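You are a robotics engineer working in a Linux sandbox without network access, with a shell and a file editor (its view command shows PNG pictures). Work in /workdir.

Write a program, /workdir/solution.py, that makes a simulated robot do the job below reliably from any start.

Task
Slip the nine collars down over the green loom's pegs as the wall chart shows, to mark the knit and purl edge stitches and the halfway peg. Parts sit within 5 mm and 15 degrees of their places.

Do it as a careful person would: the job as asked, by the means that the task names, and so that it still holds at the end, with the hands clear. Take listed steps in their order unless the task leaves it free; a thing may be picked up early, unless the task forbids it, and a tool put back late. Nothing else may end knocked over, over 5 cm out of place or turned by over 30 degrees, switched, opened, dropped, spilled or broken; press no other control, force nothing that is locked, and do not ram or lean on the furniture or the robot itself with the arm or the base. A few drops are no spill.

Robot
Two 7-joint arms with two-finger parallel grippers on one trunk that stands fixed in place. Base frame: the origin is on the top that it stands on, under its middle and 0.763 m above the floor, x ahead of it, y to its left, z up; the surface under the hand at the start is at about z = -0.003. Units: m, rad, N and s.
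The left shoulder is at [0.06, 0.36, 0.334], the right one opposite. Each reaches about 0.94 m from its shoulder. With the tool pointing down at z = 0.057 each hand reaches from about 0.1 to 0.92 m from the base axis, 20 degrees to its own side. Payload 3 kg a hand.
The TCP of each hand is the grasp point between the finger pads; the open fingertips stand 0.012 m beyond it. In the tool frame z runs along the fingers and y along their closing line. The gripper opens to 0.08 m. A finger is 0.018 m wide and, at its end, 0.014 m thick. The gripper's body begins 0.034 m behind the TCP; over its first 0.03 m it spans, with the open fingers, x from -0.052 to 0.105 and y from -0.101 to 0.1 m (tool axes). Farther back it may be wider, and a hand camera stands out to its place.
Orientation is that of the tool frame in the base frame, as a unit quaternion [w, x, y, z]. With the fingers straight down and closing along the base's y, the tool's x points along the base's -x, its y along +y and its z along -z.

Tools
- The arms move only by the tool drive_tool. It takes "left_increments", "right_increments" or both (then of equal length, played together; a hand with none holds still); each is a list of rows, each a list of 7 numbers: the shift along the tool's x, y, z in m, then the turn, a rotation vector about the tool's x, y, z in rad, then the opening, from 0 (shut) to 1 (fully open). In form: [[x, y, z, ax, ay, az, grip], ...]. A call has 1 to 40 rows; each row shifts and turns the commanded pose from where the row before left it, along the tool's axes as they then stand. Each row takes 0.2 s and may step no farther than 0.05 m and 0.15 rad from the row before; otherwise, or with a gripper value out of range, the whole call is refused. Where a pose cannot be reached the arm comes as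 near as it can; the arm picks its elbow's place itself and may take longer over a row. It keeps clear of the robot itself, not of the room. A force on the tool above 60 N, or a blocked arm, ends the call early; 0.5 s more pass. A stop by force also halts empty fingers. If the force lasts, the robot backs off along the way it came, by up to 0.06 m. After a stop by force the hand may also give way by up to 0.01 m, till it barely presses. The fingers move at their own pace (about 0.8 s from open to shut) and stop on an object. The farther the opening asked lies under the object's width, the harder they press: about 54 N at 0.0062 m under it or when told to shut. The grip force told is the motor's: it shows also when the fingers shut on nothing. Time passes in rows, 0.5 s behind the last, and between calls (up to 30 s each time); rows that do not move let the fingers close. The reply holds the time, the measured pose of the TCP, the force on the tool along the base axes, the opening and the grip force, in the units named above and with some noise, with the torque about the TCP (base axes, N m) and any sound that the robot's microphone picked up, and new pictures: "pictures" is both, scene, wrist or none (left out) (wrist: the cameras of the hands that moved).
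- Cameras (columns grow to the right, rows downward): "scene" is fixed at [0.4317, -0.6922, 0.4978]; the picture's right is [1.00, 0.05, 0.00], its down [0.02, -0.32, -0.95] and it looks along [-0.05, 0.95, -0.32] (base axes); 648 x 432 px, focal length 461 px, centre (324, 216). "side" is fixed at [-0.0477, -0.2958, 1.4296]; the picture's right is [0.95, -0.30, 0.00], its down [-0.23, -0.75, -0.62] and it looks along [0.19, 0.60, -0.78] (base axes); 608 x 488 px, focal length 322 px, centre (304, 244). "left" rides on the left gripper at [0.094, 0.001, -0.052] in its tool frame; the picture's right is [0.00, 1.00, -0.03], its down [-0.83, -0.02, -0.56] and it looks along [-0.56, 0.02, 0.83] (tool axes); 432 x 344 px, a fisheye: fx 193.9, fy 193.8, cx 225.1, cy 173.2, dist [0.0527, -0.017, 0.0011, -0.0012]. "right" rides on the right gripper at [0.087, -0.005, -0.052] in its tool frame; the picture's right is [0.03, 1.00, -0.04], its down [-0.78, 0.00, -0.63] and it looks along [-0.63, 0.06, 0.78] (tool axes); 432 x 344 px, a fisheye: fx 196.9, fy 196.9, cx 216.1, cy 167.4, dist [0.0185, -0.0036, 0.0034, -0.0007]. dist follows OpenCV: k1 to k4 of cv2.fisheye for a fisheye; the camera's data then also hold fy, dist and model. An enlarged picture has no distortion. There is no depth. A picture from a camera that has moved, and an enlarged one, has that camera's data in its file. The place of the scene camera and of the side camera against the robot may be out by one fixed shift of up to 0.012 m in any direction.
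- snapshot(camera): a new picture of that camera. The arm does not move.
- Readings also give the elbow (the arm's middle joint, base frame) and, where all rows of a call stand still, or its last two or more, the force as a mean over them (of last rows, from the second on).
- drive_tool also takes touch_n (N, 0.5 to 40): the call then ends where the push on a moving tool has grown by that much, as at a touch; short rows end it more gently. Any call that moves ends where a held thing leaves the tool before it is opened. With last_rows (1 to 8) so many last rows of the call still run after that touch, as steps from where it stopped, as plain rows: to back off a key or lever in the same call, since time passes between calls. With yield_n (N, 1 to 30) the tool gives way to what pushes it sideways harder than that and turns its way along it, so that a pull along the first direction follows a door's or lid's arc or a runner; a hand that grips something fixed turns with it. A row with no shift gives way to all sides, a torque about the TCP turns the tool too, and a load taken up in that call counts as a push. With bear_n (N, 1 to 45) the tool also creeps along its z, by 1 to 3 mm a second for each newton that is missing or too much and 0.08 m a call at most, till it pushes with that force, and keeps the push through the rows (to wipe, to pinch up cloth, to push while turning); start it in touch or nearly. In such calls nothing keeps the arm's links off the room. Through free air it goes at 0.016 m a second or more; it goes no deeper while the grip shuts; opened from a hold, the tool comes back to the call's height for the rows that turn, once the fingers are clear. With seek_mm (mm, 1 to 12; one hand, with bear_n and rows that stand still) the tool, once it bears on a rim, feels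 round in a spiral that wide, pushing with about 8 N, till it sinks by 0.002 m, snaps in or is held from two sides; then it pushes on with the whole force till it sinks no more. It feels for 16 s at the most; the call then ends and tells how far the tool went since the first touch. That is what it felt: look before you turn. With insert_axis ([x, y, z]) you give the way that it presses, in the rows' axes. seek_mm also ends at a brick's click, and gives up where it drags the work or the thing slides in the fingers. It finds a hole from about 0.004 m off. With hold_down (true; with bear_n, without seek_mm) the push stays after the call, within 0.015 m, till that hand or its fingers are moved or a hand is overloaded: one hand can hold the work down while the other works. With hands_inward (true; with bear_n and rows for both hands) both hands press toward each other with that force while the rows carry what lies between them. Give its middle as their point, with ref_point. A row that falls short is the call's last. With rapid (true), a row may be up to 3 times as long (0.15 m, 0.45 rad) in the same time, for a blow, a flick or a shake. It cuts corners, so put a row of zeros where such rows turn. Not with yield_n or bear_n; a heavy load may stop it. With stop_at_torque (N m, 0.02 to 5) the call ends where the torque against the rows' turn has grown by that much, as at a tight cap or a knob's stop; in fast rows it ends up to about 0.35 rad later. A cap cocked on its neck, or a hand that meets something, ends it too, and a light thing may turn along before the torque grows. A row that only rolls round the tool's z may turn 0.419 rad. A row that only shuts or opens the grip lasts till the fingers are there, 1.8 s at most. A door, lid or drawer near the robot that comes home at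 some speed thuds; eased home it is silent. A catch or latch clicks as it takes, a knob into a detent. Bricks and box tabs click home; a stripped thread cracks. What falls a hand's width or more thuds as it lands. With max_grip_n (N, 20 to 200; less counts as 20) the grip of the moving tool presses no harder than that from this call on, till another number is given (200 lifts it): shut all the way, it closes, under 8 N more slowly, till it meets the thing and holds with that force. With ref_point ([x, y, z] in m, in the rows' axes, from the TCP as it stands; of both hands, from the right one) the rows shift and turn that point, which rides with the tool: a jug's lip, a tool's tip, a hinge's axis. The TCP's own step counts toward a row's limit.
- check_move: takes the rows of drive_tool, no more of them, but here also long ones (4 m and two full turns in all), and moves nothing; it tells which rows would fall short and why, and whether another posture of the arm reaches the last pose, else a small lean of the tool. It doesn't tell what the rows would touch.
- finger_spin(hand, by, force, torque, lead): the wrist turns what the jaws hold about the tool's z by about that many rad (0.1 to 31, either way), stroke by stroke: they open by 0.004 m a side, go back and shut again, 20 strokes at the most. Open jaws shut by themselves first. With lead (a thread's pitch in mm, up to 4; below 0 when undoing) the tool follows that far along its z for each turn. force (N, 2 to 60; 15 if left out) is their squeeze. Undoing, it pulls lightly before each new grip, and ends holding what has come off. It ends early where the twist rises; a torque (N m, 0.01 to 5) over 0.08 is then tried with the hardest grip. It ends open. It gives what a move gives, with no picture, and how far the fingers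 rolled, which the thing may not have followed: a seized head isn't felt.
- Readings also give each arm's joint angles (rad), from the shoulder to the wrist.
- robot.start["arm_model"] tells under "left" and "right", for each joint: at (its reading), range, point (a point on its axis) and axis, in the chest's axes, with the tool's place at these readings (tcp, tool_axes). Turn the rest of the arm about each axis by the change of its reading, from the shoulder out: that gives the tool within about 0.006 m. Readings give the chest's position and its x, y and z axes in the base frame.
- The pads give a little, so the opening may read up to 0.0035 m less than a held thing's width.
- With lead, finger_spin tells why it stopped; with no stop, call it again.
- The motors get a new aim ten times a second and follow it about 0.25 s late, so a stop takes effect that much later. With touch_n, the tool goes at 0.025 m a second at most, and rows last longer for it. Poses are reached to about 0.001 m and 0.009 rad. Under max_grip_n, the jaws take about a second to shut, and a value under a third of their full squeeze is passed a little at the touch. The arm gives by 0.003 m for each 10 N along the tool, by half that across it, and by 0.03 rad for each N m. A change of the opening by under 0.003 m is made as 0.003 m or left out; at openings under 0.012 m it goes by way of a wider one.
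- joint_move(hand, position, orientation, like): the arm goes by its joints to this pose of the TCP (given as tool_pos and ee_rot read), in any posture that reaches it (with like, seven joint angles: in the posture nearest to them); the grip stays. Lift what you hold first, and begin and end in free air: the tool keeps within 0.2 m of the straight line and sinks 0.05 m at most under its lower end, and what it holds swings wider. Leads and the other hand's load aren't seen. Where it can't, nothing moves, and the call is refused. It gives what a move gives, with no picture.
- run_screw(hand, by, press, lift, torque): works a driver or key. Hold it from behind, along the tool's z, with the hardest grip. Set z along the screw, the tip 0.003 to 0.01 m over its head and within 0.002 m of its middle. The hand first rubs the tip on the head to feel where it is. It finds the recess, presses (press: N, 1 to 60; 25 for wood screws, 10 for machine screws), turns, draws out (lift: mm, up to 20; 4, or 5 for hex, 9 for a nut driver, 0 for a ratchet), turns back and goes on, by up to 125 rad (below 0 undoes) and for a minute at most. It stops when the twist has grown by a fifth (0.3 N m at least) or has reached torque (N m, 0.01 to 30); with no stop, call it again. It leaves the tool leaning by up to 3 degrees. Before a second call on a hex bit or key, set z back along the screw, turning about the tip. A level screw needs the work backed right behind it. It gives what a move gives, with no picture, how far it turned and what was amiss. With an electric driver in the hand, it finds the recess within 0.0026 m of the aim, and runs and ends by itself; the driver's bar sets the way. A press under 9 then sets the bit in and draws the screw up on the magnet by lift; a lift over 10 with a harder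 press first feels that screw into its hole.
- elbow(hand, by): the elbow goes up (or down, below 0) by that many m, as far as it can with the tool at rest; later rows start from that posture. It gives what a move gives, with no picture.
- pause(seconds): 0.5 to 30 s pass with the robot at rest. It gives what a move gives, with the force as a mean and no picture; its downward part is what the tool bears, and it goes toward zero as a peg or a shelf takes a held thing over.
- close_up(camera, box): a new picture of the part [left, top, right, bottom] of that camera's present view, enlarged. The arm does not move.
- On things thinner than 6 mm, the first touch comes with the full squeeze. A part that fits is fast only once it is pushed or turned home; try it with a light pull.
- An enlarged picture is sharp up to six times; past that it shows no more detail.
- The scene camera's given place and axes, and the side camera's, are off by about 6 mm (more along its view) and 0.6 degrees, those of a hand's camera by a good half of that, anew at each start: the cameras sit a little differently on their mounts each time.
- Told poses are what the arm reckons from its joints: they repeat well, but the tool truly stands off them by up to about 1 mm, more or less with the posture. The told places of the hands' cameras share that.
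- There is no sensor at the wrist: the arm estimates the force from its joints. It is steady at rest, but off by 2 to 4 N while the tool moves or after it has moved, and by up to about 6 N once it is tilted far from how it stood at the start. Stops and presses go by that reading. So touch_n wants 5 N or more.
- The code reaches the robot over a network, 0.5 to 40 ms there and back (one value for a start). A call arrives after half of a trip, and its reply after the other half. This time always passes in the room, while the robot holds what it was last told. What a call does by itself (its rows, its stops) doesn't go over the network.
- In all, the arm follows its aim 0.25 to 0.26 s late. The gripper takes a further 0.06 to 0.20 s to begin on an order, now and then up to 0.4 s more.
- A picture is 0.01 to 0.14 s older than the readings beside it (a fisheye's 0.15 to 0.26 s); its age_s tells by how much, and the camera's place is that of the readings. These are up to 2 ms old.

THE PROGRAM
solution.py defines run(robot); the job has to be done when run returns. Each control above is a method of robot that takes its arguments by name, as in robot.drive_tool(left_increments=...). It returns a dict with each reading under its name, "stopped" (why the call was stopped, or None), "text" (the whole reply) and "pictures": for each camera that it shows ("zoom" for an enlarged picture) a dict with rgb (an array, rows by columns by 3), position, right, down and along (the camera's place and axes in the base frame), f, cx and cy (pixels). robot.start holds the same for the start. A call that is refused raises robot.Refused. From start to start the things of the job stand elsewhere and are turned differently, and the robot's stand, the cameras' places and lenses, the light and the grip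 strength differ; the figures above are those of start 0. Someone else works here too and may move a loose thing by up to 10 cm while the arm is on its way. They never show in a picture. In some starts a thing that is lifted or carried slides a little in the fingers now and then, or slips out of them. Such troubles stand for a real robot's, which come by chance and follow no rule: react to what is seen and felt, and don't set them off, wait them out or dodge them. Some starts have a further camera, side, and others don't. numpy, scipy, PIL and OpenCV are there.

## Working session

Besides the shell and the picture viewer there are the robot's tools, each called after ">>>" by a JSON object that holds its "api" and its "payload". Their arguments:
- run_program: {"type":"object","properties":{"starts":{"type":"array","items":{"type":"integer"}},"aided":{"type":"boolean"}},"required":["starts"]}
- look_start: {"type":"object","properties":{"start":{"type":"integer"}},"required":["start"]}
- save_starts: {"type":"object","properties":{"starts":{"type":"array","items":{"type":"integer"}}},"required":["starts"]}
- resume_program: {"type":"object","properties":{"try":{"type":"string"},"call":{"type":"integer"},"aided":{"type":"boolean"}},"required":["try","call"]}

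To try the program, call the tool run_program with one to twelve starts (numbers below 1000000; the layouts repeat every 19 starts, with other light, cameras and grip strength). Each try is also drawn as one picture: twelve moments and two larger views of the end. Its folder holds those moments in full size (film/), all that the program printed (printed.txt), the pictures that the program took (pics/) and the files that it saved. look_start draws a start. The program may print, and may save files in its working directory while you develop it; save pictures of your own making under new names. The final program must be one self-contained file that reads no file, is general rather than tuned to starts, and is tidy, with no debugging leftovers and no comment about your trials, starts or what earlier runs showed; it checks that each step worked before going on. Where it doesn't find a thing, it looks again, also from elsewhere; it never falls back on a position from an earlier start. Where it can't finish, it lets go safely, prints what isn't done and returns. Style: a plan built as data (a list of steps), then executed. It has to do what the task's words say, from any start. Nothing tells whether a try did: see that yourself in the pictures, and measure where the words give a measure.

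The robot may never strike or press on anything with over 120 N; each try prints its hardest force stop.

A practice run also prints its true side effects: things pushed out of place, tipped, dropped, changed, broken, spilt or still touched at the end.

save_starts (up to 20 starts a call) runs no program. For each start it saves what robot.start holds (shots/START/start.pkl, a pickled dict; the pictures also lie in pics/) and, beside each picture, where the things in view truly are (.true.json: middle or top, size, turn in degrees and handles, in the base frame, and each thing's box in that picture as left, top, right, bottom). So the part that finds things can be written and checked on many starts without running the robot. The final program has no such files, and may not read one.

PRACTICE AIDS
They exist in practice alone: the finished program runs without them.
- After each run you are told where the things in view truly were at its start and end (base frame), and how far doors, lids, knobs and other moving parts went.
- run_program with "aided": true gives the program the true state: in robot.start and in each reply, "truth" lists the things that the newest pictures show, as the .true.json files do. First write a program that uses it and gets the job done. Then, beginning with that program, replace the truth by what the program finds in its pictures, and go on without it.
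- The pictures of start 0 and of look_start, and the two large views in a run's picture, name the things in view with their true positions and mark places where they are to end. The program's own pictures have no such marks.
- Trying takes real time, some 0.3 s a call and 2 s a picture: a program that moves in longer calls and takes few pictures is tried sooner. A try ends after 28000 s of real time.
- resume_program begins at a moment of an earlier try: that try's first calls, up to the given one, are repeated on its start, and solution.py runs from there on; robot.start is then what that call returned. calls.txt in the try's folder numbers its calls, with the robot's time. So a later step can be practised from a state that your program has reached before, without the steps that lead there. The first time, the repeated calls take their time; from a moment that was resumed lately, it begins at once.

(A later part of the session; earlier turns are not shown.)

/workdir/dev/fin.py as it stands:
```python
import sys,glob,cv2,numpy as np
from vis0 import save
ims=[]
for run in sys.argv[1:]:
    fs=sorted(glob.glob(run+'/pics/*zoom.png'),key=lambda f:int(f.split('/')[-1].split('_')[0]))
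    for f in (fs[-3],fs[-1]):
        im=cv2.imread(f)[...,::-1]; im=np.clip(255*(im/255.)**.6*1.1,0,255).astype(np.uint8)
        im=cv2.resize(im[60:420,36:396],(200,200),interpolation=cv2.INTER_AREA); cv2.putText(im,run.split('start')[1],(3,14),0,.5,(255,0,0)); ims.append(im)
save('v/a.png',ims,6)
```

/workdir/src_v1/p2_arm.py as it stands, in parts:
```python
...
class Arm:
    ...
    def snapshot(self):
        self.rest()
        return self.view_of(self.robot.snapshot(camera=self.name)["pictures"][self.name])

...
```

>>> {"api": "run_program", "payload": {"starts": [100,101,102,103,104,105,106,107,108,109]}}

```text
start 100: the program ran to its end; ended at 405 s after 376 calls; force stops 0; side effects: none; picture: runs/034_start100/film.png
truly, at the start (base frame, m): serpentine knitting loom middle [0.35, 0.056, 0.016], turned -89.0 degrees; knit peg collar middle [0.228, -0.074, 0.015], turned 58.0 degrees; knit peg collar middle [0.245, -0.057, 0.015], turned -64.0 degrees; purl peg collar middle [0.269, -0.109, 0.015], turned 21.0 degrees; knit peg collar middle [0.242, -0.014, 0.015], turned -34.0 degrees; purl peg collar middle [0.226, -0.142, 0.015], turned 115.0 degrees; halfway peg collar middle [0.26, -0.086, 0.015], turned 73.0 degrees; bead jar lid middle [0.673, -0.23, 0.089], turned -133.0 degrees; leftover yarn middle [0.626, -0.4, 0.018]; bead jar middle [0.673, -0.23, 0.046], turned -133.0 degrees; winder spindle middle [0.665, -0.564, 0.08], turned to 0.0 degrees (shut 0.0, open 360.0); pencil middle [0.633, 0.071, 0.004], turned -2.0 degrees; spot key middle [0.499, -0.231, 0.012], slid to -0.0 (shut 0.0, open 0.001); lamp key middle [0.518, -0.22, 0.012], slid to -0.0 (shut 0.0, open 0.001); pattern sheet middle [0.63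, 0.23, 0.0], its own corners [[0.547, 0.328, 0.0], [0.566, 0.119, 0.0], [0.714, 0.133, 0.0], [0.694, 0.342, 0.0]], 100% lying open; lamp remote middle [0.522, -0.216, 0.006], turned -148.0 degrees
truly, at the end (base frame, m): serpentine knitting loom middle [0.351, 0.057, 0.016], turned -89.0 degrees; knit peg collar middle [0.327, 0.006, 0.014], turned 144.0 degrees; purl peg collar middle [0.301, -0.025, 0.016], turned -31.0 degrees; knit peg collar middle [0.302, -0.042, 0.014], turned -35.0 degrees; purl peg collar middle [0.316, 0.016, 0.014], turned 35.0 degrees; knit peg collar middle [0.301, -0.009, 0.014], turned -38.0 degrees; purl peg collar middle [0.303, -0.059, 0.014], turned 49.0 degrees; knit peg collar middle [0.327, -0.028, 0.014], turned 8.0 degrees; purl peg collar middle [0.327, -0.012, 0.014], turned -163.0 degrees; pencil middle [0.633, 0.071, 0.004], turned -2.0 degrees; crochet hook middle [0.557, -0.053, 0.003], turned -87.0 degrees; pattern sheet middle [0.63, 0.23, 0.0], its own corners [[0.547, 0.328, 0.0], [0.566, 0.119, 0.0], [0.714, 0.133, 0.0], [0.694, 0.342, 0.0]], 100% lying open; crochet hook middle [0.604, -0.069, 0.004], turned -93.0 degrees; hook pot middle [0.715, -0.009, 0.046], turned -90.0 degrees; collar stand middle [0.233, -0.075, 0.01], turned -76.0 degrees; notions dish middle [0.682, -0.126, 0.015], turned -82.0 degrees
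truly, parts that move: winder spindle turns from 0 (shut) to 360 (open) degrees: 0 at the start, 0 to 0 on the way, 0 at the end; spot key slides from 0 (shut) to 1 (open) mm: -0 at the start, -0 to -0 on the way, -0 at the end; lamp key slides from 0 (shut) to 1 (open) mm: -0 at the start, -0 to -0 on the way, -0 at the end
All nine collars are down on their pegs.

start 101: the program ran to its end; ended at 430 s after 378 calls; force stops 0; side effects: none; picture: runs/034_start101/film.png
truly, at the start (base frame, m): serpentine knitting loom middle [0.328, 0.224, 0.013], turned -86.0 degrees; knit peg collar middle [0.158, 0.095, 0.012], turned -155.0 degrees; purl peg collar middle [0.122, 0.122, 0.001], turned -5.0 degrees; purl peg collar middle [0.191, 0.143, 0.012], turned -95.0 degrees; knit peg collar middle [0.163, 0.066, 0.012], turned 40.0 degrees; purl peg collar middle [0.168, 0.037, 0.012], turned 136.0 degrees; knit peg collar middle [0.199, 0.045, 0.012], turned -75.0 degrees; purl peg collar middle [0.144, 0.164, 0.012], turned 84.0 degrees; halfway peg collar middle [0.19, 0.085, 0.012], turned -129.0 degrees; crochet hook middle [0.5, 0.109, 0.0], turned -88.0 degrees; crochet hook middle [0.571, 0.092, 0.001], turned -90.0 degrees; bead jar lid middle [0.655, -0.05, 0.086], turned -53.0 degrees; lamp remote middle [0.501, -0.05, 0.003], turned -149.0 degrees; hook pot middle [0.66, 0.195, 0.046], turned -87.0 degrees; notions dish middle [0.665, 0.07, 0.014], turned -85.0 degrees; bead jar middle [0.655, -0.05, 0.044], turned -53.0 degrees
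truly, at the end (base frame, m): serpentine knitting loom middle [0.325, 0.222, 0.013], turned -86.0 degrees; knit peg collar middle [0.281, 0.122, 0.011], turned -107.0 degrees; purl peg collar middle [0.284, 0.106, 0.011], turned 99.0 degrees; knit peg collar middle [0.306, 0.137, 0.011], turned -105.0 degrees; purl peg collar middle [0.293, 0.181, 0.011], turned 22.0 degrees; knit peg collar middle [0.279, 0.156, 0.011], turned 90.0 degrees; purl peg collar middle [0.28, 0.14, 0.013], turned -179.0 degrees; knit peg collar middle [0.304, 0.17, 0.011], turned -67.0 degrees; purl peg collar middle [0.306, 0.153, 0.011], turned 52.0 degrees; halfway peg collar middle [0.37, 0.271, 0.011], turned -150.0 degrees; crochet hook middle [0.5, 0.109, 0.0], turned -88.0 degrees; crochet hook middle [0.571, 0.092, 0.001], turned -90.0 degrees; lamp remote middle [0.501, -0.05, 0.003], turned -149.0 degrees; pencil middle [0.561, 0.27, 0.001], turned -9.0 degrees; hook pot middle [0.66, 0.195, 0.046], turned -87.0 degrees; bead jar lid middle [0.655, -0.05, 0.086], turned -53.0 degrees
truly, parts that move: spot key slides from 0 (shut) to 1 (open) mm: -0 at the start, -0 to -0 on the way, -0 at the end; lamp key slides from 0 (shut) to 1 (open) mm: -0 at the start, -0 to -0 on the way, -0 at the end
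All nine collars are down on their pegs.

start 102: the program ran to its end; ended at 422 s after 371 calls; force stops 0; side effects: none; picture: runs/034_start102/film.png
truly, at the start (base frame, m): serpentine knitting loom middle [0.352, 0.186, 0.013], turned -87.0 degrees; knit peg collar middle [0.227, 0.13, 0.012], turned -97.0 degrees; purl peg collar middle [0.26, 0.031, 0.012], turned 153.0 degrees; knit peg collar middle [0.242, 0.016, 0.012], turned -95.0 degrees; purl peg collar middle [0.181, 0.125, 0.001], turned 98.0 degrees; knit peg collar middle [0.228, 0.043, 0.012], turned -179.0 degrees; purl peg collar middle [0.182, 0.151, 0.001], turned 32.0 degrees; knit peg collar middle [0.265, 0.091, 0.012], turned 155.0 degrees; purl peg collar middle [0.227, 0.097, 0.012], turned -146.0 degrees; halfway peg collar middle [0.236, 0.071, 0.012], turned -100.0 degrees; crochet hook middle [0.583, 0.057, 0.0], turned -86.0 degrees; crochet hook middle [0.617, 0.074, 0.001], turned -91.0 degrees; bead jar lid middle [0.7, -0.075, 0.086], turned -95.0 degrees; lamp remote middle [0.489, -0.127, 0.003], turned -96.0 degrees; hook pot middle [0.712, 0.159, 0.046], turned -78.0 degrees; notions dish middle [0.704, 0.028, 0.013], turned -118.0 degrees
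truly, at the end (base frame, m): serpentine knitting loom middle [0.352, 0.184, 0.013], turned -86.0 degrees; knit peg collar middle [0.331, 0.131, 0.011], turned -122.0 degrees; purl peg collar middle [0.306, 0.099, 0.013], turned -151.0 degrees; knit peg collar middle [0.309, 0.082, 0.011], turned 9.0 degrees; purl peg collar middle [0.332, 0.114, 0.011], turned -172.0 degrees; knit peg collar middle [0.306, 0.116, 0.011], turned -126.0 degrees; purl peg collar middle [0.311, 0.065, 0.011], turned 23.0 degrees; knit peg collar middle [0.333, 0.097, 0.011], turned -80.0 degrees; purl peg collar middle [0.32, 0.142, 0.011], turned -134.0 degrees; halfway peg collar middle [0.399, 0.234, 0.011], turned -33.0 degrees; coil stitch marker middle [0.306, 0.1, 0.008], turned -86.0 degrees; crochet hook middle [0.583, 0.057, 0.0], turned -86.0 degrees; crochet hook middle [0.617, 0.074, 0.001], turned -91.0 degrees; collar stand middle [0.24, 0.075, 0.008], turned -84.0 degrees; pencil middle [0.65, 0.247, 0.001], turned 0.0 degrees; hook pot middle [0.712, 0.159, 0.046], turned -78.0 degrees
truly, parts that move: lamp key slides from 0 (shut) to 1 (open) mm: -0 at the start, -0 to -0 on the way, -0 at the end; spot key slides from 0 (shut) to 1 (open) mm: -0 at the start, -0 to -0 on the way, -0 at the end; reset key slides from 0 (shut) to 1 (open) mm: -0 at the start, -0 to -0 on the way, -0 at the end; count key slides from 0 (shut) to 1 (open) mm: -0 at the start, -0 to -0 on the way, -0 at the end
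All nine collars are down on their pegs.

start 103: the program ran to its end; ended at 427 s after 379 calls; force stops 0; side effects: none; picture: runs/034_start103/film.png
truly, at the start (base frame, m): serpentine knitting loom middle [0.38, 0.098, 0.007], turned -91.0 degrees; bead jar lid middle [0.653, -0.223, 0.079], turned -95.0 degrees; bead jar middle [0.653, -0.223, 0.037], turned -95.0 degrees; lamp key middle [0.48, -0.231, 0.003], slid to -0.0 (shut 0.0, open 0.001); spot key middle [0.463, -0.244, 0.003], slid to -0.0 (shut 0.0, open 0.001); lamp remote middle [0.483, -0.227, -0.004], turned -142.0 degrees; leftover yarn middle [0.602, -0.368, 0.009]; notions dish middle [0.71, -0.108, 0.007], turned -84.0 degrees; pattern sheet middle [0.637, 0.236, -0.01], its own corners [[0.558, 0.337, -0.01], [0.569, 0.128, -0.009], [0.717, 0.135, -0.01], [0.706, 0.345, -0.01]], 100% lying open; crochet hook middle [0.545, -0.05, -0.007], turned -86.0 degrees; crochet hook middle [0.609, -0.054, -0.006], turned -87.0 degrees; hook pot middle [0.674, 0.001, 0.038], turned -77.0 degrees; pencil middle [0.652, 0.07, -0.006], turned 17.0 degrees; winder spindle middle [0.638, -0.559, 0.071], turned to 0.0 degrees (shut 0.0, open 360.0); ring stitch marker middle [0.282, -0.267, -0.009], turned 28.0 degrees; knitted swatch middle [0.285, -0.39, -0.005], its own corners [[0.183, -0.294, -0.005], [0.182, -0.481, -0.004], [0.379, -0.482, -0.005], [0.38, -0.295, -0.005]], 100% lying open
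truly, at the end (base frame, m): serpentine knitting loom middle [0.38, 0.098, 0.007], turned -91.0 degrees; knit peg collar middle [0.326, 0.032, 0.005], turned 87.0 degrees; purl peg collar middle [0.353, 0.028, 0.005], turned -67.0 degrees; knit peg collar middle [0.326, -0.002, 0.005], turned 141.0 degrees; purl peg collar middle [0.327, -0.019, 0.005], turned 145.0 degrees; knit peg collar middle [0.354, 0.046, 0.005], turned 6.0 degrees; purl peg collar middle [0.343, 0.058, 0.005], turned 61.0 degrees; knit peg collar middle [0.352, 0.011, 0.005], turned -20.0 degrees; purl peg collar middle [0.325, 0.016, 0.007], turned -90.0 degrees; crochet hook middle [0.545, -0.05, -0.007], turned -86.0 degrees; pencil middle [0.652, 0.07, -0.006], turned 17.0 degrees; pattern sheet middle [0.637, 0.236, -0.01], its own corners [[0.558, 0.337, -0.01], [0.569, 0.128, -0.009], [0.717, 0.135, -0.01], [0.706, 0.345, -0.01]], 100% lying open; crochet hook middle [0.609, -0.054, -0.006], turned -87.0 degrees; hook pot middle [0.674, 0.001, 0.038], turned -77.0 degrees; collar stand middle [0.207, -0.038, 0.001], turned -89.0 degrees; loom hook middle [0.271, 0.421, -0.004], turned 41.0 degrees
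truly, parts that move: lamp key slides from 0 (shut) to 1 (open) mm: -0 at the start, -0 to -0 on the way, -0 at the end; spot key slides from 0 (shut) to 1 (open) mm: -0 at the start, -0 to -0 on the way, -0 at the end; winder spindle turns from 0 (shut) to 360 (open) degrees: 0 at the start, 0 to 0 on the way, 0 at the end
All nine collars are down on their pegs.

start 104: the program ran to its end; ended at 460 s after 394 calls; force stops 0; side effects: none; picture: runs/034_start104/film.png
truly, at the start (base frame, m): serpentine knitting loom middle [0.335, 0.245, 0.009], turned -81.0 degrees; knit peg collar middle [0.201, 0.142, 0.008], turned -64.0 degrees; purl peg collar middle [0.254, 0.071, 0.008], turned 17.0 degrees; knit peg collar middle [0.232, 0.145, 0.008], turned 128.0 degrees; purl peg collar middle [0.207, 0.054, 0.008], turned 156.0 degrees; knit peg collar middle [0.216, 0.079, 0.008], turned 124.0 degrees; purl peg collar middle [0.247, 0.105, 0.008], turned 112.0 degrees; knit peg collar middle [0.191, 0.198, 0.008], turned 121.0 degrees; purl peg collar middle [0.161, 0.162, -0.003], turned -79.0 degrees; halfway peg collar middle [0.19, 0.115, 0.008], turned 48.0 degrees; bead jar lid middle [0.719, 0.003, 0.08], turned -82.0 degrees; bead jar middle [0.719, 0.003, 0.037], turned -82.0 degrees; notions dish middle [0.721, 0.123, 0.008], turned -81.0 degrees; crochet hook middle [0.623, 0.176, -0.005], turned -92.0 degrees; crochet hook middle [0.569, 0.191, -0.006], turned -82.0 degrees; lamp key middle [0.472, -0.054, 0.004], slid to -0.0 (shut 0.0, open 0.001)
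truly, at the end (base frame, m): serpentine knitting loom middle [0.336, 0.245, 0.009], turned -81.0 degrees; knit peg collar middle [0.323, 0.147, 0.007], turned -39.0 degrees; purl peg collar middle [0.294, 0.146, 0.009], turned 16.0 degrees; knit peg collar middle [0.297, 0.127, 0.007], turned 153.0 degrees; purl peg collar middle [0.322, 0.165, 0.007], turned -125.0 degrees; knit peg collar middle [0.319, 0.184, 0.007], turned 141.0 degrees; purl peg collar middle [0.302, 0.109, 0.007], turned 115.0 degrees; knit peg collar middle [0.292, 0.164, 0.007], turned 138.0 degrees; purl peg collar middle [0.304, 0.195, 0.007], turned 47.0 degrees; halfway peg collar middle [0.383, 0.305, 0.007], turned 77.0 degrees; crochet hook middle [0.569, 0.191, -0.006], turned -82.0 degrees; lamp key middle [0.472, -0.054, 0.004], slid to -0.0 (shut 0.0, open 0.001); lamp remote middle [0.475, -0.05, -0.003], turned -132.0 degrees; crochet hook middle [0.623, 0.176, -0.005], turned -92.0 degrees; collar stand middle [0.22, 0.125, 0.003], turned -77.0 degrees; pencil middle [0.598, 0.315, -0.005], turned 11.0 degrees
truly, parts that move: lamp key slides from 0 (shut) to 1 (open) mm: -0 at the start, -0 to -0 on the way, -0 at the end; spot key slides from 0 (shut) to 1 (open) mm: -0 at the start, -0 to -0 on the way, -0 at the end
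All nine collars are down on their pegs.

start 105: the program ran to its end; ended at 394 s after 371 calls; force stops 0; side effects: none; picture: runs/034_start105/film.png
truly, at the start (base frame, m): serpentine knitting loom middle [0.364, 0.027, 0.014], turned -79.0 degrees; knit peg collar middle [0.247, -0.023, 0.013], turned 172.0 degrees; purl peg collar middle [0.247, -0.058, 0.013], turned 85.0 degrees; knit peg collar middle [0.275, -0.054, 0.013], turned 94.0 degrees; purl peg collar middle [0.217, -0.175, 0.0], turned 119.0 degrees; knit peg collar middle [0.253, -0.138, 0.013], turned 146.0 degrees; purl peg collar middle [0.279, -0.123, 0.013], turned 5.0 degrees; knit peg collar middle [0.254, -0.089, 0.013], turned -27.0 degrees; purl peg collar middle [0.262, -0.168, 0.013], turned -39.0 degrees; halfway peg collar middle [0.284, -0.153, 0.013], turned 8.0 degrees; hook pot middle [0.727, 0.073, 0.047], turned -116.0 degrees; ring stitch marker middle [0.357, -0.317, -0.004], turned -35.0 degrees; knitted swatch middle [0.402, -0.44, 0.0], its own corners [[0.282, -0.368, 0.0], [0.322, -0.55, 0.001], [0.515, -0.509, 0.0], [0.475, -0.326, 0.0]], 100% lying open; ring stitch marker middle [0.33, -0.311, -0.004], turned -28.0 degrees; pencil middle [0.616, 0.105, -0.001], turned 21.0 degrees; ring stitch marker middle [0.286, -0.344, -0.004], turned -93.0 degrees
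truly, at the end (base frame, m): serpentine knitting loom middle [0.365, 0.027, 0.014], turned -79.0 degrees; knit peg collar middle [0.322, -0.054, 0.011], turned 112.0 degrees; purl peg collar middle [0.334, -0.11, 0.012], turned 28.0 degrees; knit peg collar middle [0.355, -0.072, 0.012], turned 102.0 degrees; purl peg collar middle [0.325, -0.074, 0.014], turned 66.0 degrees; knit peg collar middle [0.349, -0.034, 0.011], turned 146.0 degrees; purl peg collar middle [0.352, -0.054, 0.011], turned 24.0 degrees; knit peg collar middle [0.33, -0.092, 0.012], turned 3.0 degrees; purl peg collar middle [0.334, -0.024, 0.011], turned -40.0 degrees; halfway peg collar middle [0.411, 0.089, 0.011], turned -38.0 degrees; crochet hook middle [0.555, -0.005, -0.002], turned -61.0 degrees; pencil middle [0.616, 0.105, -0.001], turned 21.0 degrees; pattern sheet middle [0.61, 0.249, -0.004], its own corners [[0.511, 0.33, -0.004], [0.567, 0.128, -0.004], [0.71, 0.167, -0.004], [0.653, 0.37, -0.004]], 100% lying open; hook pot middle [0.727, 0.073, 0.047], turned -116.0 degrees; collar stand middle [0.258, -0.094, 0.008], turned -83.0 degrees; crochet hook middle [0.66, -0.095, 0.0], turned -101.0 degrees
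truly, parts that move: yarn scale tare button slides from 0 (shut) to 2 (open) mm: -0 at the start, -0 to -0 on the way, -0 at the end
All nine collars are down on their pegs.

start 106: the program ran to its end; ended at 407 s after 368 calls; force stops 0; side effects: none; picture: runs/034_start106/film.png
truly, at the start (base frame, m): serpentine knitting loom middle [0.348, 0.147, 0.013], turned -88.0 degrees; bead jar lid middle [0.685, -0.145, 0.085], turned -138.0 degrees; bead jar middle [0.685, -0.145, 0.042], turned -138.0 degrees; notions dish middle [0.718, -0.017, 0.013], turned -88.0 degrees; pattern sheet middle [0.633, 0.33, -0.004], its own corners [[0.548, 0.426, -0.004], [0.571, 0.217, -0.004], [0.718, 0.234, -0.004], [0.695, 0.443, -0.004]], 100% lying open; crochet hook middle [0.637, 0.007, 0.0], turned -82.0 degrees; hook pot middle [0.69, 0.117, 0.047], turned -83.0 degrees; crochet hook middle [0.576, 0.041, -0.001], turned -83.0 degrees; pencil middle [0.639, 0.202, 0.0], turned 3.0 degrees; leftover yarn middle [0.654, -0.303, 0.014]; lamp key middle [0.447, -0.199, 0.009], slid to -0.0 (shut 0.0, open 0.001); lamp remote middle [0.446, -0.194, 0.002], turned -85.0 degrees; spot key middle [0.449, -0.221, 0.009], slid to -0.0 (shut 0.0, open 0.001); loom hook middle [0.253, 0.508, 0.001], turned 18.0 degrees; row counter middle [0.28, 0.612, 0.003], turned -141.0 degrees; count key middle [0.279, 0.624, 0.012], slid to -0.0 (shut 0.0, open 0.001)
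truly, at the end (base frame, m): serpentine knitting loom middle [0.349, 0.147, 0.013], turned -87.0 degrees; knit peg collar middle [0.325, 0.091, 0.011], turned 56.0 degrees; purl peg collar middle [0.326, 0.072, 0.011], turned 160.0 degrees; knit peg collar middle [0.326, 0.055, 0.011], turned -149.0 degrees; purl peg collar middle [0.302, 0.021, 0.011], turned 24.0 degrees; knit peg collar middle [0.298, 0.075, 0.011], turned 95.0 degrees; purl peg collar middle [0.313, 0.103, 0.011], turned 39.0 degrees; knit peg collar middle [0.299, 0.039, 0.011], turned -41.0 degrees; purl peg collar middle [0.298, 0.057, 0.013], turned -79.0 degrees; halfway peg collar middle [0.4, 0.199, 0.011], turned -109.0 degrees; coil stitch marker middle [0.297, 0.058, 0.008], turned -87.0 degrees; crochet hook middle [0.576, 0.041, -0.001], turned -83.0 degrees; pencil middle [0.639, 0.202, 0.0], turned 3.0 degrees; hook pot middle [0.69, 0.117, 0.047], turned -83.0 degrees; crochet hook middle [0.637, 0.007, 0.0], turned -82.0 degrees; collar stand middle [0.212, 0.018, 0.007], turned -89.0 degrees
truly, parts that move: lamp key slides from 0 (shut) to 1 (open) mm: -0 at the start, -0 to -0 on the way, -0 at the end; spot key slides from 0 (shut) to 1 (open) mm: -0 at the start, -0 to -0 on the way, -0 at the end; count key slides from 0 (shut) to 1 (open) mm: -0 at the start, -0 to -0 on the way, -0 at the end
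All nine collars are down on their pegs.

start 107: the program ran to its end; ended at 412 s after 380 calls; force stops 0; side effects: none; picture: runs/034_start107/film.png
truly, at the start (base frame, m): serpentine knitting loom middle [0.351, 0.044, 0.016], turned -93.0 degrees; knit peg collar middle [0.248, -0.12, 0.015], turned 42.0 degrees; knit peg collar middle [0.233, -0.078, 0.015], turned 23.0 degrees; purl peg collar middle [0.246, -0.036, 0.015], turned -135.0 degrees; purl peg collar middle [0.235, -0.008, 0.015], turned 171.0 degrees; bead jar lid middle [0.692, -0.275, 0.088], turned -54.0 degrees; bead jar middle [0.692, -0.275, 0.046], turned -54.0 degrees; crochet hook middle [0.568, -0.106, 0.002], turned -97.0 degrees; crochet hook middle [0.603, -0.096, 0.003], turned -97.0 degrees; pattern sheet middle [0.651, 0.2, -0.001], its own corners [[0.575, 0.303, -0.001], [0.579, 0.093, -0.001], [0.727, 0.097, -0.001], [0.723, 0.307, -0.001]], 100% lying open; notions dish middle [0.725, -0.159, 0.015], turned -139.0 degrees; hook pot middle [0.684, -0.027, 0.047], turned -95.0 degrees; lamp key middle [0.446, -0.307, 0.012], slid to -0.0 (shut 0.0, open 0.001); lamp remote middle [0.446, -0.302, 0.005], turned -96.0 degrees; spot key middle [0.444, -0.329, 0.012], slid to -0.0 (shut 0.0, open 0.001); pencil middle [0.661, 0.048, 0.003], turned -3.0 degrees
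truly, at the end (base frame, m): serpentine knitting loom middle [0.35, 0.042, 0.016], turned -93.0 degrees; knit peg collar middle [0.294, -0.022, 0.014], turned 45.0 degrees; purl peg collar middle [0.321, -0.027, 0.014], turned -24.0 degrees; knit peg collar middle [0.322, -0.01, 0.014], turned 83.0 degrees; purl peg collar middle [0.293, -0.075, 0.014], turned -135.0 degrees; knit peg collar middle [0.32, -0.045, 0.014], turned -135.0 degrees; purl peg collar middle [0.311, 0.003, 0.014], turned 169.0 degrees; knit peg collar middle [0.293, -0.057, 0.014], turned -130.0 degrees; purl peg collar middle [0.292, -0.04, 0.016], turned 169.0 degrees; halfway peg collar middle [0.404, 0.088, 0.014], turned -68.0 degrees; pencil middle [0.661, 0.048, 0.003], turned -3.0 degrees; pattern sheet middle [0.651, 0.2, -0.001], its own corners [[0.575, 0.303, -0.001], [0.579, 0.093, -0.001], [0.727, 0.097, -0.001], [0.723, 0.307, -0.001]], 100% lying open; crochet hook middle [0.568, -0.106, 0.002], turned -97.0 degrees; hook pot middle [0.684, -0.027, 0.047], turned -95.0 degrees; crochet hook middle [0.603, -0.096, 0.003], turned -97.0 degrees; collar stand middle [0.222, -0.057, 0.01], turned -87.0 degrees
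truly, parts that move: lamp key slides from 0 (shut) to 1 (open) mm: -0 at the start, -0 to -0 on the way, -0 at the end; spot key slides from 0 (shut) to 1 (open) mm: -0 at the start, -0 to -0 on the way, -0 at the end
All nine collars are down on their pegs.

start 108: the program ran to its end; ended at 590 s after 535 calls; force stops 0; side effects: none; picture: runs/034_start108/film.png
truly, at the start (base frame, m): serpentine knitting loom middle [0.394, 0.033, 0.012], turned -97.0 degrees; knit peg collar middle [0.236, 0.013, 0.01], turned 81.0 degrees; purl peg collar middle [0.276, -0.025, 0.01], turned -48.0 degrees; knit peg collar middle [0.241, -0.037, 0.01], turned -169.0 degrees; purl peg collar middle [0.261, -0.052, 0.01], turned 55.0 degrees; knit peg collar middle [0.254, -0.116, 0.01], turned -80.0 degrees; purl peg collar middle [0.214, -0.056, 0.01], turned -176.0 degrees; knit peg collar middle [0.22, -0.138, 0.01], turned 34.0 degrees; purl peg collar middle [0.229, -0.086, 0.01], turned -23.0 degrees; halfway peg collar middle [0.258, -0.084, 0.01], turned 157.0 degrees; lamp remote middle [0.495, -0.276, 0.0], turned -139.0 degrees; bead jar lid middle [0.683, -0.318, 0.083], turned -137.0 degrees; crochet hook middle [0.59, -0.114, -0.003], turned -101.0 degrees; pattern sheet middle [0.707, 0.165, -0.006], its own corners [[0.639, 0.274, -0.006], [0.627, 0.064, -0.006], [0.774, 0.055, -0.006], [0.787, 0.265, -0.006]], 100% lying open; crochet hook middle [0.637, -0.149, -0.002], turned -101.0 degrees; bead jar middle [0.683, -0.318, 0.041], turned -137.0 degrees
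truly, at the end (base frame, m): serpentine knitting loom middle [0.392, 0.033, 0.012], turned -98.0 degrees; knit peg collar middle [0.326, -0.062, 0.009], turned 49.0 degrees; purl peg collar middle [0.357, -0.035, 0.009], turned -95.0 degrees; knit peg collar middle [0.354, -0.052, 0.009], turned 145.0 degrees; purl peg collar middle [0.326, -0.044, 0.011], turned 54.0 degrees; knit peg collar middle [0.33, -0.027, 0.009], turned -86.0 degrees; purl peg collar middle [0.324, -0.08, 0.009], turned 140.0 degrees; knit peg collar middle [0.359, -0.017, 0.009], turned 129.0 degrees; purl peg collar middle [0.35, -0.003, 0.009], turned 33.0 degrees; pencil middle [0.688, 0.012, -0.002], turned -1.0 degrees; collar stand middle [0.242, -0.067, 0.006], turned -97.0 degrees; crochet hook middle [0.59, -0.114, -0.003], turned -101.0 degrees; pattern sheet middle [0.707, 0.165, -0.006], its own corners [[0.639, 0.274, -0.006], [0.627, 0.064, -0.006], [0.774, 0.055, -0.006], [0.787, 0.265, -0.006]], 100% lying open; loom hook middle [0.353, 0.397, 0.0], turned -25.0 degrees; crochet hook middle [0.637, -0.149, -0.002], turned -101.0 degrees; hook pot middle [0.743, -0.058, 0.043], turned -94.0 degrees
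Setback (knit collar on peg 3): the collar has moved between the fingers
Setback (knit collar on peg 136): the fingers do not feel the collar
All nine collars are down on their pegs.

start 109: the program ran to its end; ended at 445 s after 386 calls; force stops 1, the hardest at 105 N; side effects: none; picture: runs/034_start109/film.png
truly, at the start (base frame, m): serpentine knitting loom middle [0.434, 0.25, 0.015], turned -103.0 degrees; knit peg collar middle [0.231, 0.163, 0.002], turned 83.0 degrees; purl peg collar middle [0.297, 0.121, 0.013], turned -53.0 degrees; knit peg collar middle [0.31, 0.177, 0.013], turned -31.0 degrees; purl peg collar middle [0.321, 0.219, 0.013], turned 22.0 degrees; knit peg collar middle [0.269, 0.125, 0.013], turned -136.0 degrees; purl peg collar middle [0.23, 0.087, 0.002], turned 8.0 degrees; knit peg collar middle [0.282, 0.219, 0.013], turned 171.0 degrees; purl peg collar middle [0.249, 0.233, 0.002], turned 128.0 degrees; halfway peg collar middle [0.276, 0.19, 0.013], turned -180.0 degrees; crochet hook middle [0.617, 0.079, 0.002], turned -99.0 degrees; crochet hook middle [0.656, 0.066, 0.003], turned -107.0 degrees; hook pot middle [0.75, 0.115, 0.048], turned -97.0 degrees; bead jar lid middle [0.695, -0.136, 0.088], turned -105.0 degrees; notions dish middle [0.726, -0.009, 0.014], turned -129.0 degrees; pencil middle [0.714, 0.213, 0.002], turned -3.0 degrees
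truly, at the end (base frame, m): serpentine knitting loom middle [0.434, 0.248, 0.015], turned -103.0 degrees; knit peg collar middle [0.364, 0.167, 0.013], turned 179.0 degrees; purl peg collar middle [0.362, 0.15, 0.013], turned -75.0 degrees; knit peg collar middle [0.399, 0.205, 0.012], turned 40.0 degrees; purl peg collar middle [0.391, 0.219, 0.012], turned 53.0 degrees; knit peg collar middle [0.392, 0.173, 0.013], turned -144.0 degrees; purl peg collar middle [0.367, 0.183, 0.014], turned 35.0 degrees; knit peg collar middle [0.371, 0.199, 0.013], turned 178.0 degrees; purl peg collar middle [0.395, 0.189, 0.012], turned -150.0 degrees; halfway peg collar middle [0.491, 0.281, 0.012], turned 148.0 degrees; collar stand middle [0.292, 0.188, 0.009], turned -101.0 degrees; crochet hook middle [0.617, 0.079, 0.002], turned -99.0 degrees; crochet hook middle [0.656, 0.066, 0.003], turned -107.0 degrees; lamp remote middle [0.522, -0.095, 0.005], turned -167.0 degrees; ring stitch marker middle [0.265, -0.045, -0.001], turned -45.0 degrees; pencil middle [0.714, 0.213, 0.002], turned -3.0 degrees
truly, parts that move: spot key slides from 0 (shut) to 1 (open) mm: -0 at the start, -0 to -0 on the way, -0 at the end; lamp key slides from 0 (shut) to 1 (open) mm: -0 at the start, -0 to -0 on the way, -0 at the end; winder crank turns from 0 (shut) to 360 (open) degrees: 0 at the start, 0 to 0 on the way, 0 at the end
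All nine collars are down on their pegs.
```

```bash
cd /workdir && ls runs/034_start109 && grep -n -i -E "stop|force" runs/034_start109/calls.txt | cut -c1-400 | head; head -c 1500 runs/034_start109/calls.txt; python3 dev/fin.py runs/034*
```

```text
calls.txt
film
film.png
pics
printed.txt
solution.py
1 2.1 s drive_tool
2 4.0 s drive_tool
3 4.8 s drive_tool
4 5.9 s pause
5 5.9 s close_up
6 5.9 s close_up
7 6.8 s drive_tool
8 7.9 s pause
9 8.0 s snapshot
10 9.9 s drive_tool
11 15.6 s drive_tool
12 19.9 s drive_tool
13 20.7 s drive_tool
14 21.8 s pause
15 21.8 s close_up
16 21.8 s close_up
17 22.1 s check_move
18 24.8 s drive_tool
19 25.9 s pause
20 25.9 s close_up
21 26.8 s drive_tool
22 27.9 s pause
23 27.9 s close_up
24 28.2 s check_move
25 30.1 s drive_tool
26 31.2 s pause
27 31.2 s close_up
28 32.1 s drive_tool
29 33.3 s pause
30 33.3 s close_up
31 33.9 s check_move
32 35.2 s drive_tool
33 36.3 s pause
34 36.3 s close_up
35 36.4 s check_move
36 38.3 s drive_tool
37 39.4 s pause
38 39.4 s close_up
39 45.7 s drive_tool
40 50.0 s drive_tool
41 55.7 s drive_tool
42 55.7 s check_move
43 58.7 s drive_tool
44 59.8 s pause
45 59.8 s close_up
46 60.7 s drive_tool
47 61.8 s pause
48 61.8 s close_up
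49 62.2 s check_move
50 63.5 s drive_tool
51 64.7 s pause
52 64.7 s close_up
53 65.6 s drive_tool
54 66.7 s pause
55 66.7 s close_up
56 68.5 s drive_tool
57 69.6 s pause
58 73.5 s drive_tool
59 74.6 s pause
60 76.8 s drive_tool
61 78.0 s pause
62 79.3 s pause
63 80.4 s drive_tool
64 81.5 s pause
65 81.5 s close_up
66 83.3 s drive_tool
67 84.4 s pause
68 84.4 s close_up
69 88.0 s drive_tool
70 89.1 s pause
71 90.4 s drive_tool
72 91.1 s drive_tool
73 92.2 s pause
74 92.2 s close_up
75 93.2 s drive_tool
76 93.2 s check_move
77 95.3 s drive_tool
78 96.4 s pause
79 96.5 s close_up
80 97.4 
```

View /workdir/v/a.png

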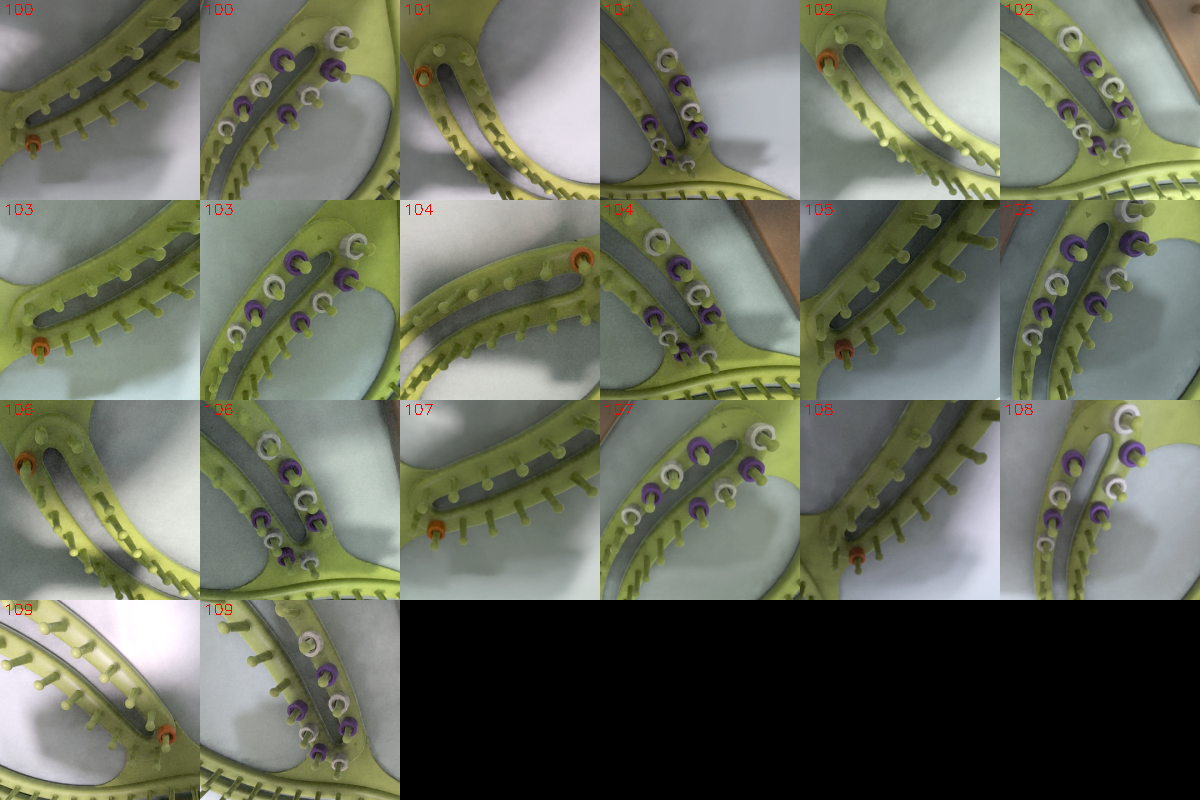

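```bash
cd /workdir && python3 - <<'E'
L=[l.split() for l in open('runs/034_start109/calls.txt')]
p=0;out=[]
for l in L:
    t=float(l[1]); n=l[3]
    out.append(f"{l[0]}{n[0] if n!='check_move' else 'k'}{t-p:.1f}"+(' '.join(l[4:])) if n=='drive_tool' else n[0] if n!='check_move' else 'k'); p=t
print(' '.join(out))
E
cat runs/034_start109/printed.txt; ls runs/034_start109/pics | head -5
```

```text
1d2.1 2d1.9 3d0.8 p c c 7d0.9 p s 10d1.9 11d5.7 12d4.3 13d0.8 p c c k 18d2.7 p c 21d0.9 p c k 25d1.9 p c 28d0.9 p c k 32d1.3 p c k 36d1.9 p c 39d6.3 40d4.3 41d5.7 k 43d3.0 p c 46d0.9 p c k 50d1.3 p c 53d0.9 p c 56d1.8 p 58d3.9 p 60d2.2 p p 63d1.1 p c 66d1.8 p c 69d3.6 p 71d1.3 72d0.7 p c 75d1.0 k 77d2.1 p c 80d0.9 p c k 84d2.1 p c 87d0.9 p c k 91d1.1 p c 94d0.9 p c 97d1.4 p 99d5.1 p 101d2.1 p p 104d1.3 p c 107d1.9 p c 110d3.5 p 112d1.3 113d0.8 p c 116d1.0 k 118d2.1 p c 121d1.0 p c k 125d1.8 p c 128d0.9 p c 131d3.4 p 133d4.9 p 135d2.1 p p 138d1.3 p c 141d3.4 p c 144d3.6 p 146d1.3 147d0.7 p c 150d1.0 k 152d2.6 p c 155d1.0 p c k 159d1.4 p c 162d0.9 p c 165d3.2 p 167d3.9 p 169d2.1 p p 172d1.1 p c 175d1.4 p c 178d3.6 p 180d1.3 181d0.7 p c 184d1.0 k 186d2.3 p c 189d1.1 p c k 193d1.3 p c 196d1.0 p c 199d3.0 p 201d3.9 p 203d1.3 p p 206d1.1 p c 209d1.6 p c 212d2.3 p 214d1.9 p 216d1.3 217d0.8 p c 220d1.0 k 222d2.1 p c 225d0.9 p c k 229d1.1 p c 232d1.0 p c 235d2.6 p 237d4.9 p 239d2.2 p p 242d1.3 p c 245d4.0 p c 248d3.3 p 250d1.3 251d0.7 p c 254d1.0 k 256d2.1 p c 259d1.0 p c k 263d0.9 p c 266d1.0 p c 269d1.7 p 271d3.9 p 273d2.1 p p 276d1.1 p c 279d2.5 p c 282d3.5 p 284d1.4 285d0.7 p c 288d1.0 k 290d2.3 p c 293d1.0 p c k 297d1.1 p c 300d1.0 p c 303d2.4 p 305d3.9 p 307d2.0 p p 310d1.2 p c 313d1.4 p c 316d3.6 p 318d1.3 319d0.7 p c 322d1.0 k 324d2.9 p c 327d0.9 p c k 331d1.3 p c 334d0.9 p c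 k 338d5.3 p c 341d0.9 p c 344d5.3 p 346d3.9 p 348d1.1 p p p 352d1.1 p c 355d2.2 p c 358d3.4 p 360d1.3 361d0.8 p c 364d1.1 k 366d6.1 p c 369d0.9 p c k 373d0.7 p c 376d1.1 p c k 380d5.7 p c 383d0.9 p c 386d2.7
All nine collars are down on their pegs.
000_left.json
000_left.png
000_right.json
000_right.png
000_scene.json
```

```bash
cd /workdir && cat > solution.py <<'E'
def run(robot):
    print(robot.start["text"][:1500])
    print(robot.start.get("stopped"))
    for c in ("left","right"):
        robot.close_up(camera=c, box=[150,150,300,300])
E
ls runs/034_start109/pics | grep png | tr '\n' ' '
```

```text
000_left.png 000_right.png 000_scene.png 000_side.png 006_zoom.png 007_zoom.png 010_right.png 018_zoom.png 019_zoom.png 024_zoom.png 027_zoom.png 032_zoom.png 035_zoom.png 040_zoom.png 044_zoom.png 053_zoom.png 057_zoom.png 061_zoom.png 064_zoom.png 077_zoom.png 081_zoom.png 088_zoom.png 094_zoom.png 097_zoom.png 102_zoom.png 105_zoom.png 109_zoom.png 113_zoom.png 125_zoom.png 128_zoom.png 135_zoom.png 141_zoom.png 144_zoom.png 148_zoom.png 152_zoom.png 163_zoom.png 167_zoom.png 174_zoom.png 179_zoom.png 182_zoom.png 187_zoom.png 190_zoom.png 201_zoom.png 205_zoom.png 211_zoom.png 217_zoom.png 220_zoom.png 224_zoom.png 227_zoom.png 238_zoom.png 242_zoom.png 250_zoom.png 256_zoom.png 259_zoom.png 263_zoom.png 266_zoom.png 277_zoom.png 280_zoom.png 287_zoom.png 292_zoom.png 295_zoom.png 299_zoom.png 302_zoom.png 313_zoom.png 317_zoom.png 323_zoom.png 328_zoom.png 331_zoom.png 335_zoom.png 339_zoom.png 349_zoom.png 353_zoom.png 359_zoom.png 364_zoom.png 367_zoom.png 371_zoom.png 375_zoom.png 379_zoom.png 382_zoom.png 394_zoom.png 397_zoom.png 403_zoom.png 409_zoom.png 412_zoom.png 416_zoom.png 419_zoom.png 423_zoom.png 426_zoom.png 
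```

>>> {"api": "resume_program", "payload": {"try": "034_start109", "call": 212}}

```text
start 109: the program ran to its end; ended at 247 s after 2 calls; force stops 0; side effects: collar is still touched; picture: runs/035_start109/film.png
truly, at the start (base frame, m): serpentine knitting loom middle [0.434, 0.25, 0.015], turned -103.0 degrees; knit peg collar middle [0.231, 0.163, 0.002], turned 83.0 degrees; purl peg collar middle [0.297, 0.121, 0.013], turned -53.0 degrees; knit peg collar middle [0.31, 0.177, 0.013], turned -31.0 degrees; purl peg collar middle [0.321, 0.219, 0.013], turned 22.0 degrees; knit peg collar middle [0.269, 0.125, 0.013], turned -136.0 degrees; purl peg collar middle [0.23, 0.087, 0.002], turned 8.0 degrees; knit peg collar middle [0.282, 0.219, 0.013], turned 171.0 degrees; purl peg collar middle [0.249, 0.233, 0.002], turned 128.0 degrees; halfway peg collar middle [0.276, 0.19, 0.013], turned -180.0 degrees; crochet hook middle [0.617, 0.079, 0.002], turned -99.0 degrees; crochet hook middle [0.656, 0.066, 0.003], turned -107.0 degrees; hook pot middle [0.75, 0.115, 0.048], turned -97.0 degrees; bead jar lid middle [0.695, -0.136, 0.088], turned -105.0 degrees; notions dish middle [0.726, -0.009, 0.014], turned -129.0 degrees; pencil middle [0.714, 0.213, 0.002], turned -3.0 degrees
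truly, at the end (base frame, m): serpentine knitting loom middle [0.435, 0.25, 0.015], turned -103.0 degrees; knit peg collar middle [0.366, 0.169, 0.013], turned 175.0 degrees; purl peg collar middle [0.364, 0.152, 0.013], turned -76.0 degrees; knit peg collar middle [0.31, 0.177, 0.013], turned -31.0 degrees; purl peg collar middle [0.321, 0.219, 0.013], turned 22.0 degrees; knit peg collar middle [0.393, 0.176, 0.027], turned -145.0 degrees; purl peg collar middle [0.369, 0.185, 0.014], turned 34.0 degrees; knit peg collar middle [0.373, 0.201, 0.013], turned -146.0 degrees; purl peg collar middle [0.249, 0.233, 0.002], turned 128.0 degrees; halfway peg collar middle [0.277, 0.19, 0.013], turned 180.0 degrees; collar stand middle [0.291, 0.188, 0.009], turned -101.0 degrees; crochet hook middle [0.617, 0.079, 0.002], turned -99.0 degrees; ring stitch marker middle [0.265, -0.045, -0.001], turned -45.0 degrees; crochet hook middle [0.656, 0.066, 0.003], turned -107.0 degrees; ring stitch marker middle [0.208, -0.044, -0.001], turned -93.0 degrees; lamp remote middle [0.522, -0.095, 0.005], turned -167.0 degrees
truly, parts that move: spot key slides from 0 (shut) to 1 (open) mm: -0 at the start, -0 to -0 on the way, -0 at the end; lamp key slides from 0 (shut) to 1 (open) mm: -0 at the start, -0 to -0 on the way, -0 at the end; winder crank turns from 0 (shut) to 360 (open) degrees: 0 at the start, 0 to 0 on the way, 0 at the end
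time_s: 246.8
left_tool_pos: [0.3611, 0.6299, 0.4499]
left_ee_rot: [0.0, -0.391, 0.921, 0.001]
left_ft_force: [0.3, 1.8, -0.5]
left_wrist_torque: [-0.34, 0.01, -0.1]
left_finger_gap: 0.0799
left_gripper_force: 0.0
left_joint angles: [-0.59, -0.494, -0.113, 2.258, -0.056, 1.375, 0.124]
left_elbow: [-0.01, 0.324, 0.6512]
right_tool_pos: [0.3924, 0.1759, 0.0377]
right_ee_rot: [-0.001, 0.787, -0.616, 0.001]
right_ft_force: [1.0, -0.1, 0.9]
right_wrist_torque: [-0.07, -0.07, 0.23]
right_finger_gap: 0.0097
right_gripper_force: 2.3
right_joint angles: [0.632, 0.75, 0.391, 1.859, -0.468, 0.621, -0.499]
right_elbow: [0.2599, -0.1741, 0.5131]
right joints allow a turn about the tool's z of: [3.316, -3.491]
chest position: [0.0001, 0.0002, 0.3341]
chest axes: [[1.0, 0.0, 0.0], [0.0, 1.0, 0.0], [0.0, 0.0, 1.0]]
stopped in row 10 (right hand): the held thing left the tool; the commanded pose is now the measured one
stopped in row 10 (right hand): the held thing left the tool; the commanded pose is now the measured one
```

>>> {"api": "resume_program", "payload": {"try": "034_start109", "call": 348}}

```text
start 109: the program ran to its end; ended at 401 s after 2 calls; force stops 1, the hardest at 105 N; side effects: collar is still touched; picture: runs/036_start109/film.png
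truly, at the start (base frame, m): serpentine knitting loom middle [0.434, 0.25, 0.015], turned -103.0 degrees; knit peg collar middle [0.231, 0.163, 0.002], turned 83.0 degrees; purl peg collar middle [0.297, 0.121, 0.013], turned -53.0 degrees; knit peg collar middle [0.31, 0.177, 0.013], turned -31.0 degrees; purl peg collar middle [0.321, 0.219, 0.013], turned 22.0 degrees; knit peg collar middle [0.269, 0.125, 0.013], turned -136.0 degrees; purl peg collar middle [0.23, 0.087, 0.002], turned 8.0 degrees; knit peg collar middle [0.282, 0.219, 0.013], turned 171.0 degrees; purl peg collar middle [0.249, 0.233, 0.002], turned 128.0 degrees; halfway peg collar middle [0.276, 0.19, 0.013], turned -180.0 degrees; crochet hook middle [0.617, 0.079, 0.002], turned -99.0 degrees; crochet hook middle [0.656, 0.066, 0.003], turned -107.0 degrees; hook pot middle [0.75, 0.115, 0.048], turned -97.0 degrees; bead jar lid middle [0.695, -0.136, 0.088], turned -105.0 degrees; notions dish middle [0.726, -0.009, 0.014], turned -129.0 degrees; pencil middle [0.714, 0.213, 0.002], turned -3.0 degrees
truly, at the end (base frame, m): serpentine knitting loom middle [0.433, 0.248, 0.015], turned -103.0 degrees; knit peg collar middle [0.364, 0.167, 0.013], turned 179.0 degrees; purl peg collar middle [0.362, 0.15, 0.013], turned -75.0 degrees; knit peg collar middle [0.399, 0.205, 0.012], turned 40.0 degrees; purl peg collar middle [0.391, 0.219, 0.012], turned 53.0 degrees; knit peg collar middle [0.392, 0.174, 0.013], turned -144.0 degrees; purl peg collar middle [0.367, 0.183, 0.014], turned 35.0 degrees; knit peg collar middle [0.371, 0.199, 0.013], turned 178.0 degrees; purl peg collar middle [0.395, 0.189, 0.012], turned -150.0 degrees; halfway peg collar middle [0.277, 0.19,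 0.015], turned 179.0 degrees; collar stand middle [0.292, 0.188, 0.009], turned -101.0 degrees; crochet hook middle [0.617, 0.079, 0.002], turned -99.0 degrees; lamp remote middle [0.522, -0.095, 0.005], turned -167.0 degrees; knitted swatch middle [0.279, -0.188, 0.003], its own corners [[0.2, -0.073, 0.003], [0.159, -0.254, 0.004], [0.352, -0.298, 0.003], [0.393, -0.116, 0.003]], 100% lying open; crochet hook middle [0.656, 0.066, 0.003], turned -107.0 degrees; pencil middle [0.714, 0.213, 0.002], turned -3.0 degrees
time_s: 401.4
left_tool_pos: [0.3611, 0.6299, 0.4498]
left_ee_rot: [0.0, -0.391, 0.921, 0.001]
left_ft_force: [0.0, 0.7, -0.5]
left_mean force: [0.03, 0.73, -0.53]
left_wrist_torque: [-0.2, 0.06, -0.1]
left_finger_gap: 0.0799
left_gripper_force: 0.1
left_joint angles: [-0.588, -0.494, -0.113, 2.26, -0.058, 1.375, 0.124]
left_elbow: [-0.0101, 0.325, 0.6512]
right_tool_pos: [0.2772, 0.1902, 0.0242]
right_ee_rot: [0.001, -0.563, 0.826, 0.0]
right_ft_force: [-0.1, -0.8, 0.5]
right_mean force: [-0.21, -1.1, 1.42]
right_wrist_torque: [0.14, -0.17, 0.1]
right_finger_gap: 0.0086
right_gripper_force: 24.0
right_joint angles: [0.88, 0.677, 0.295, 2.014, -0.387, 0.501, 0.258]
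right_elbow: [0.207, -0.1449, 0.531]
right joints allow a turn about the tool's z of: [2.618, -4.363]
chest position: [0.0001, 0.0002, 0.3341]
chest axes: [[1.0, 0.0, 0.0], [0.0, 1.0, 0.0], [0.0, 0.0, 1.0]]
stops so far: 1, the hardest at 105 N
stopped in row 1 (right hand): the force on the tool passed its limit at 105 N (the readings are from after the stop); the commanded pose is now the measured one
stopped in row 1 (right hand): the force on the tool passed its limit at 105 N (the readings are from after the stop); the commanded pose is now the measured one
```

```bash
cd /workdir && cat > solution.py <<'E'
import numpy as np, cv2
def show(tag,r):
    print(tag,r["time_s"],np.round(np.array(r["right_tool_pos"])*1000,1),r["right_ft_force"],r["right_finger_gap"],r["right_gripper_force"],(r.get("stopped") or "")[:90])
def run(robot):
    show("start",robot.start)
    a=robot.close_up(camera="right", box=[176,190,256,270])["pictures"]["zoom"]["rgb"]
    s=robot.snapshot(camera="scene")["pictures"]["scene"]
    v=(np.array(robot.start["right_tool_pos"])-[0,0,.01]-s["position"])@np.array([s["right"],s["down"],s["along"]]).T
    u=(v[:2]/v[2]*s["f"]+[s["cx"],s["cy"]]).astype(int)
    b=robot.close_up(camera="scene", box=[int(u[0]-24),int(u[1]-24),int(u[0]+24),int(u[1]+24)])["pictures"]["zoom"]["rgb"]
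    cv2.imwrite("mine.png",np.hstack([cv2.resize(np.array(i,np.uint8),(500,500)) for i in (a,b)])[...,::-1])
    g0=robot.start["right_finger_gap"]
    for k in range(6):
        r=robot.drive_tool(right_increments=[[0]*6+[(g0-0.00555)/.08]]*3); show("shut",r)
        show("  ",robot.pause(seconds=.7))
        r=robot.drive_tool(right_increments=[[0]*6+[g0/.08]]*3); show("open",r)
E
```

```text
(no output)
```

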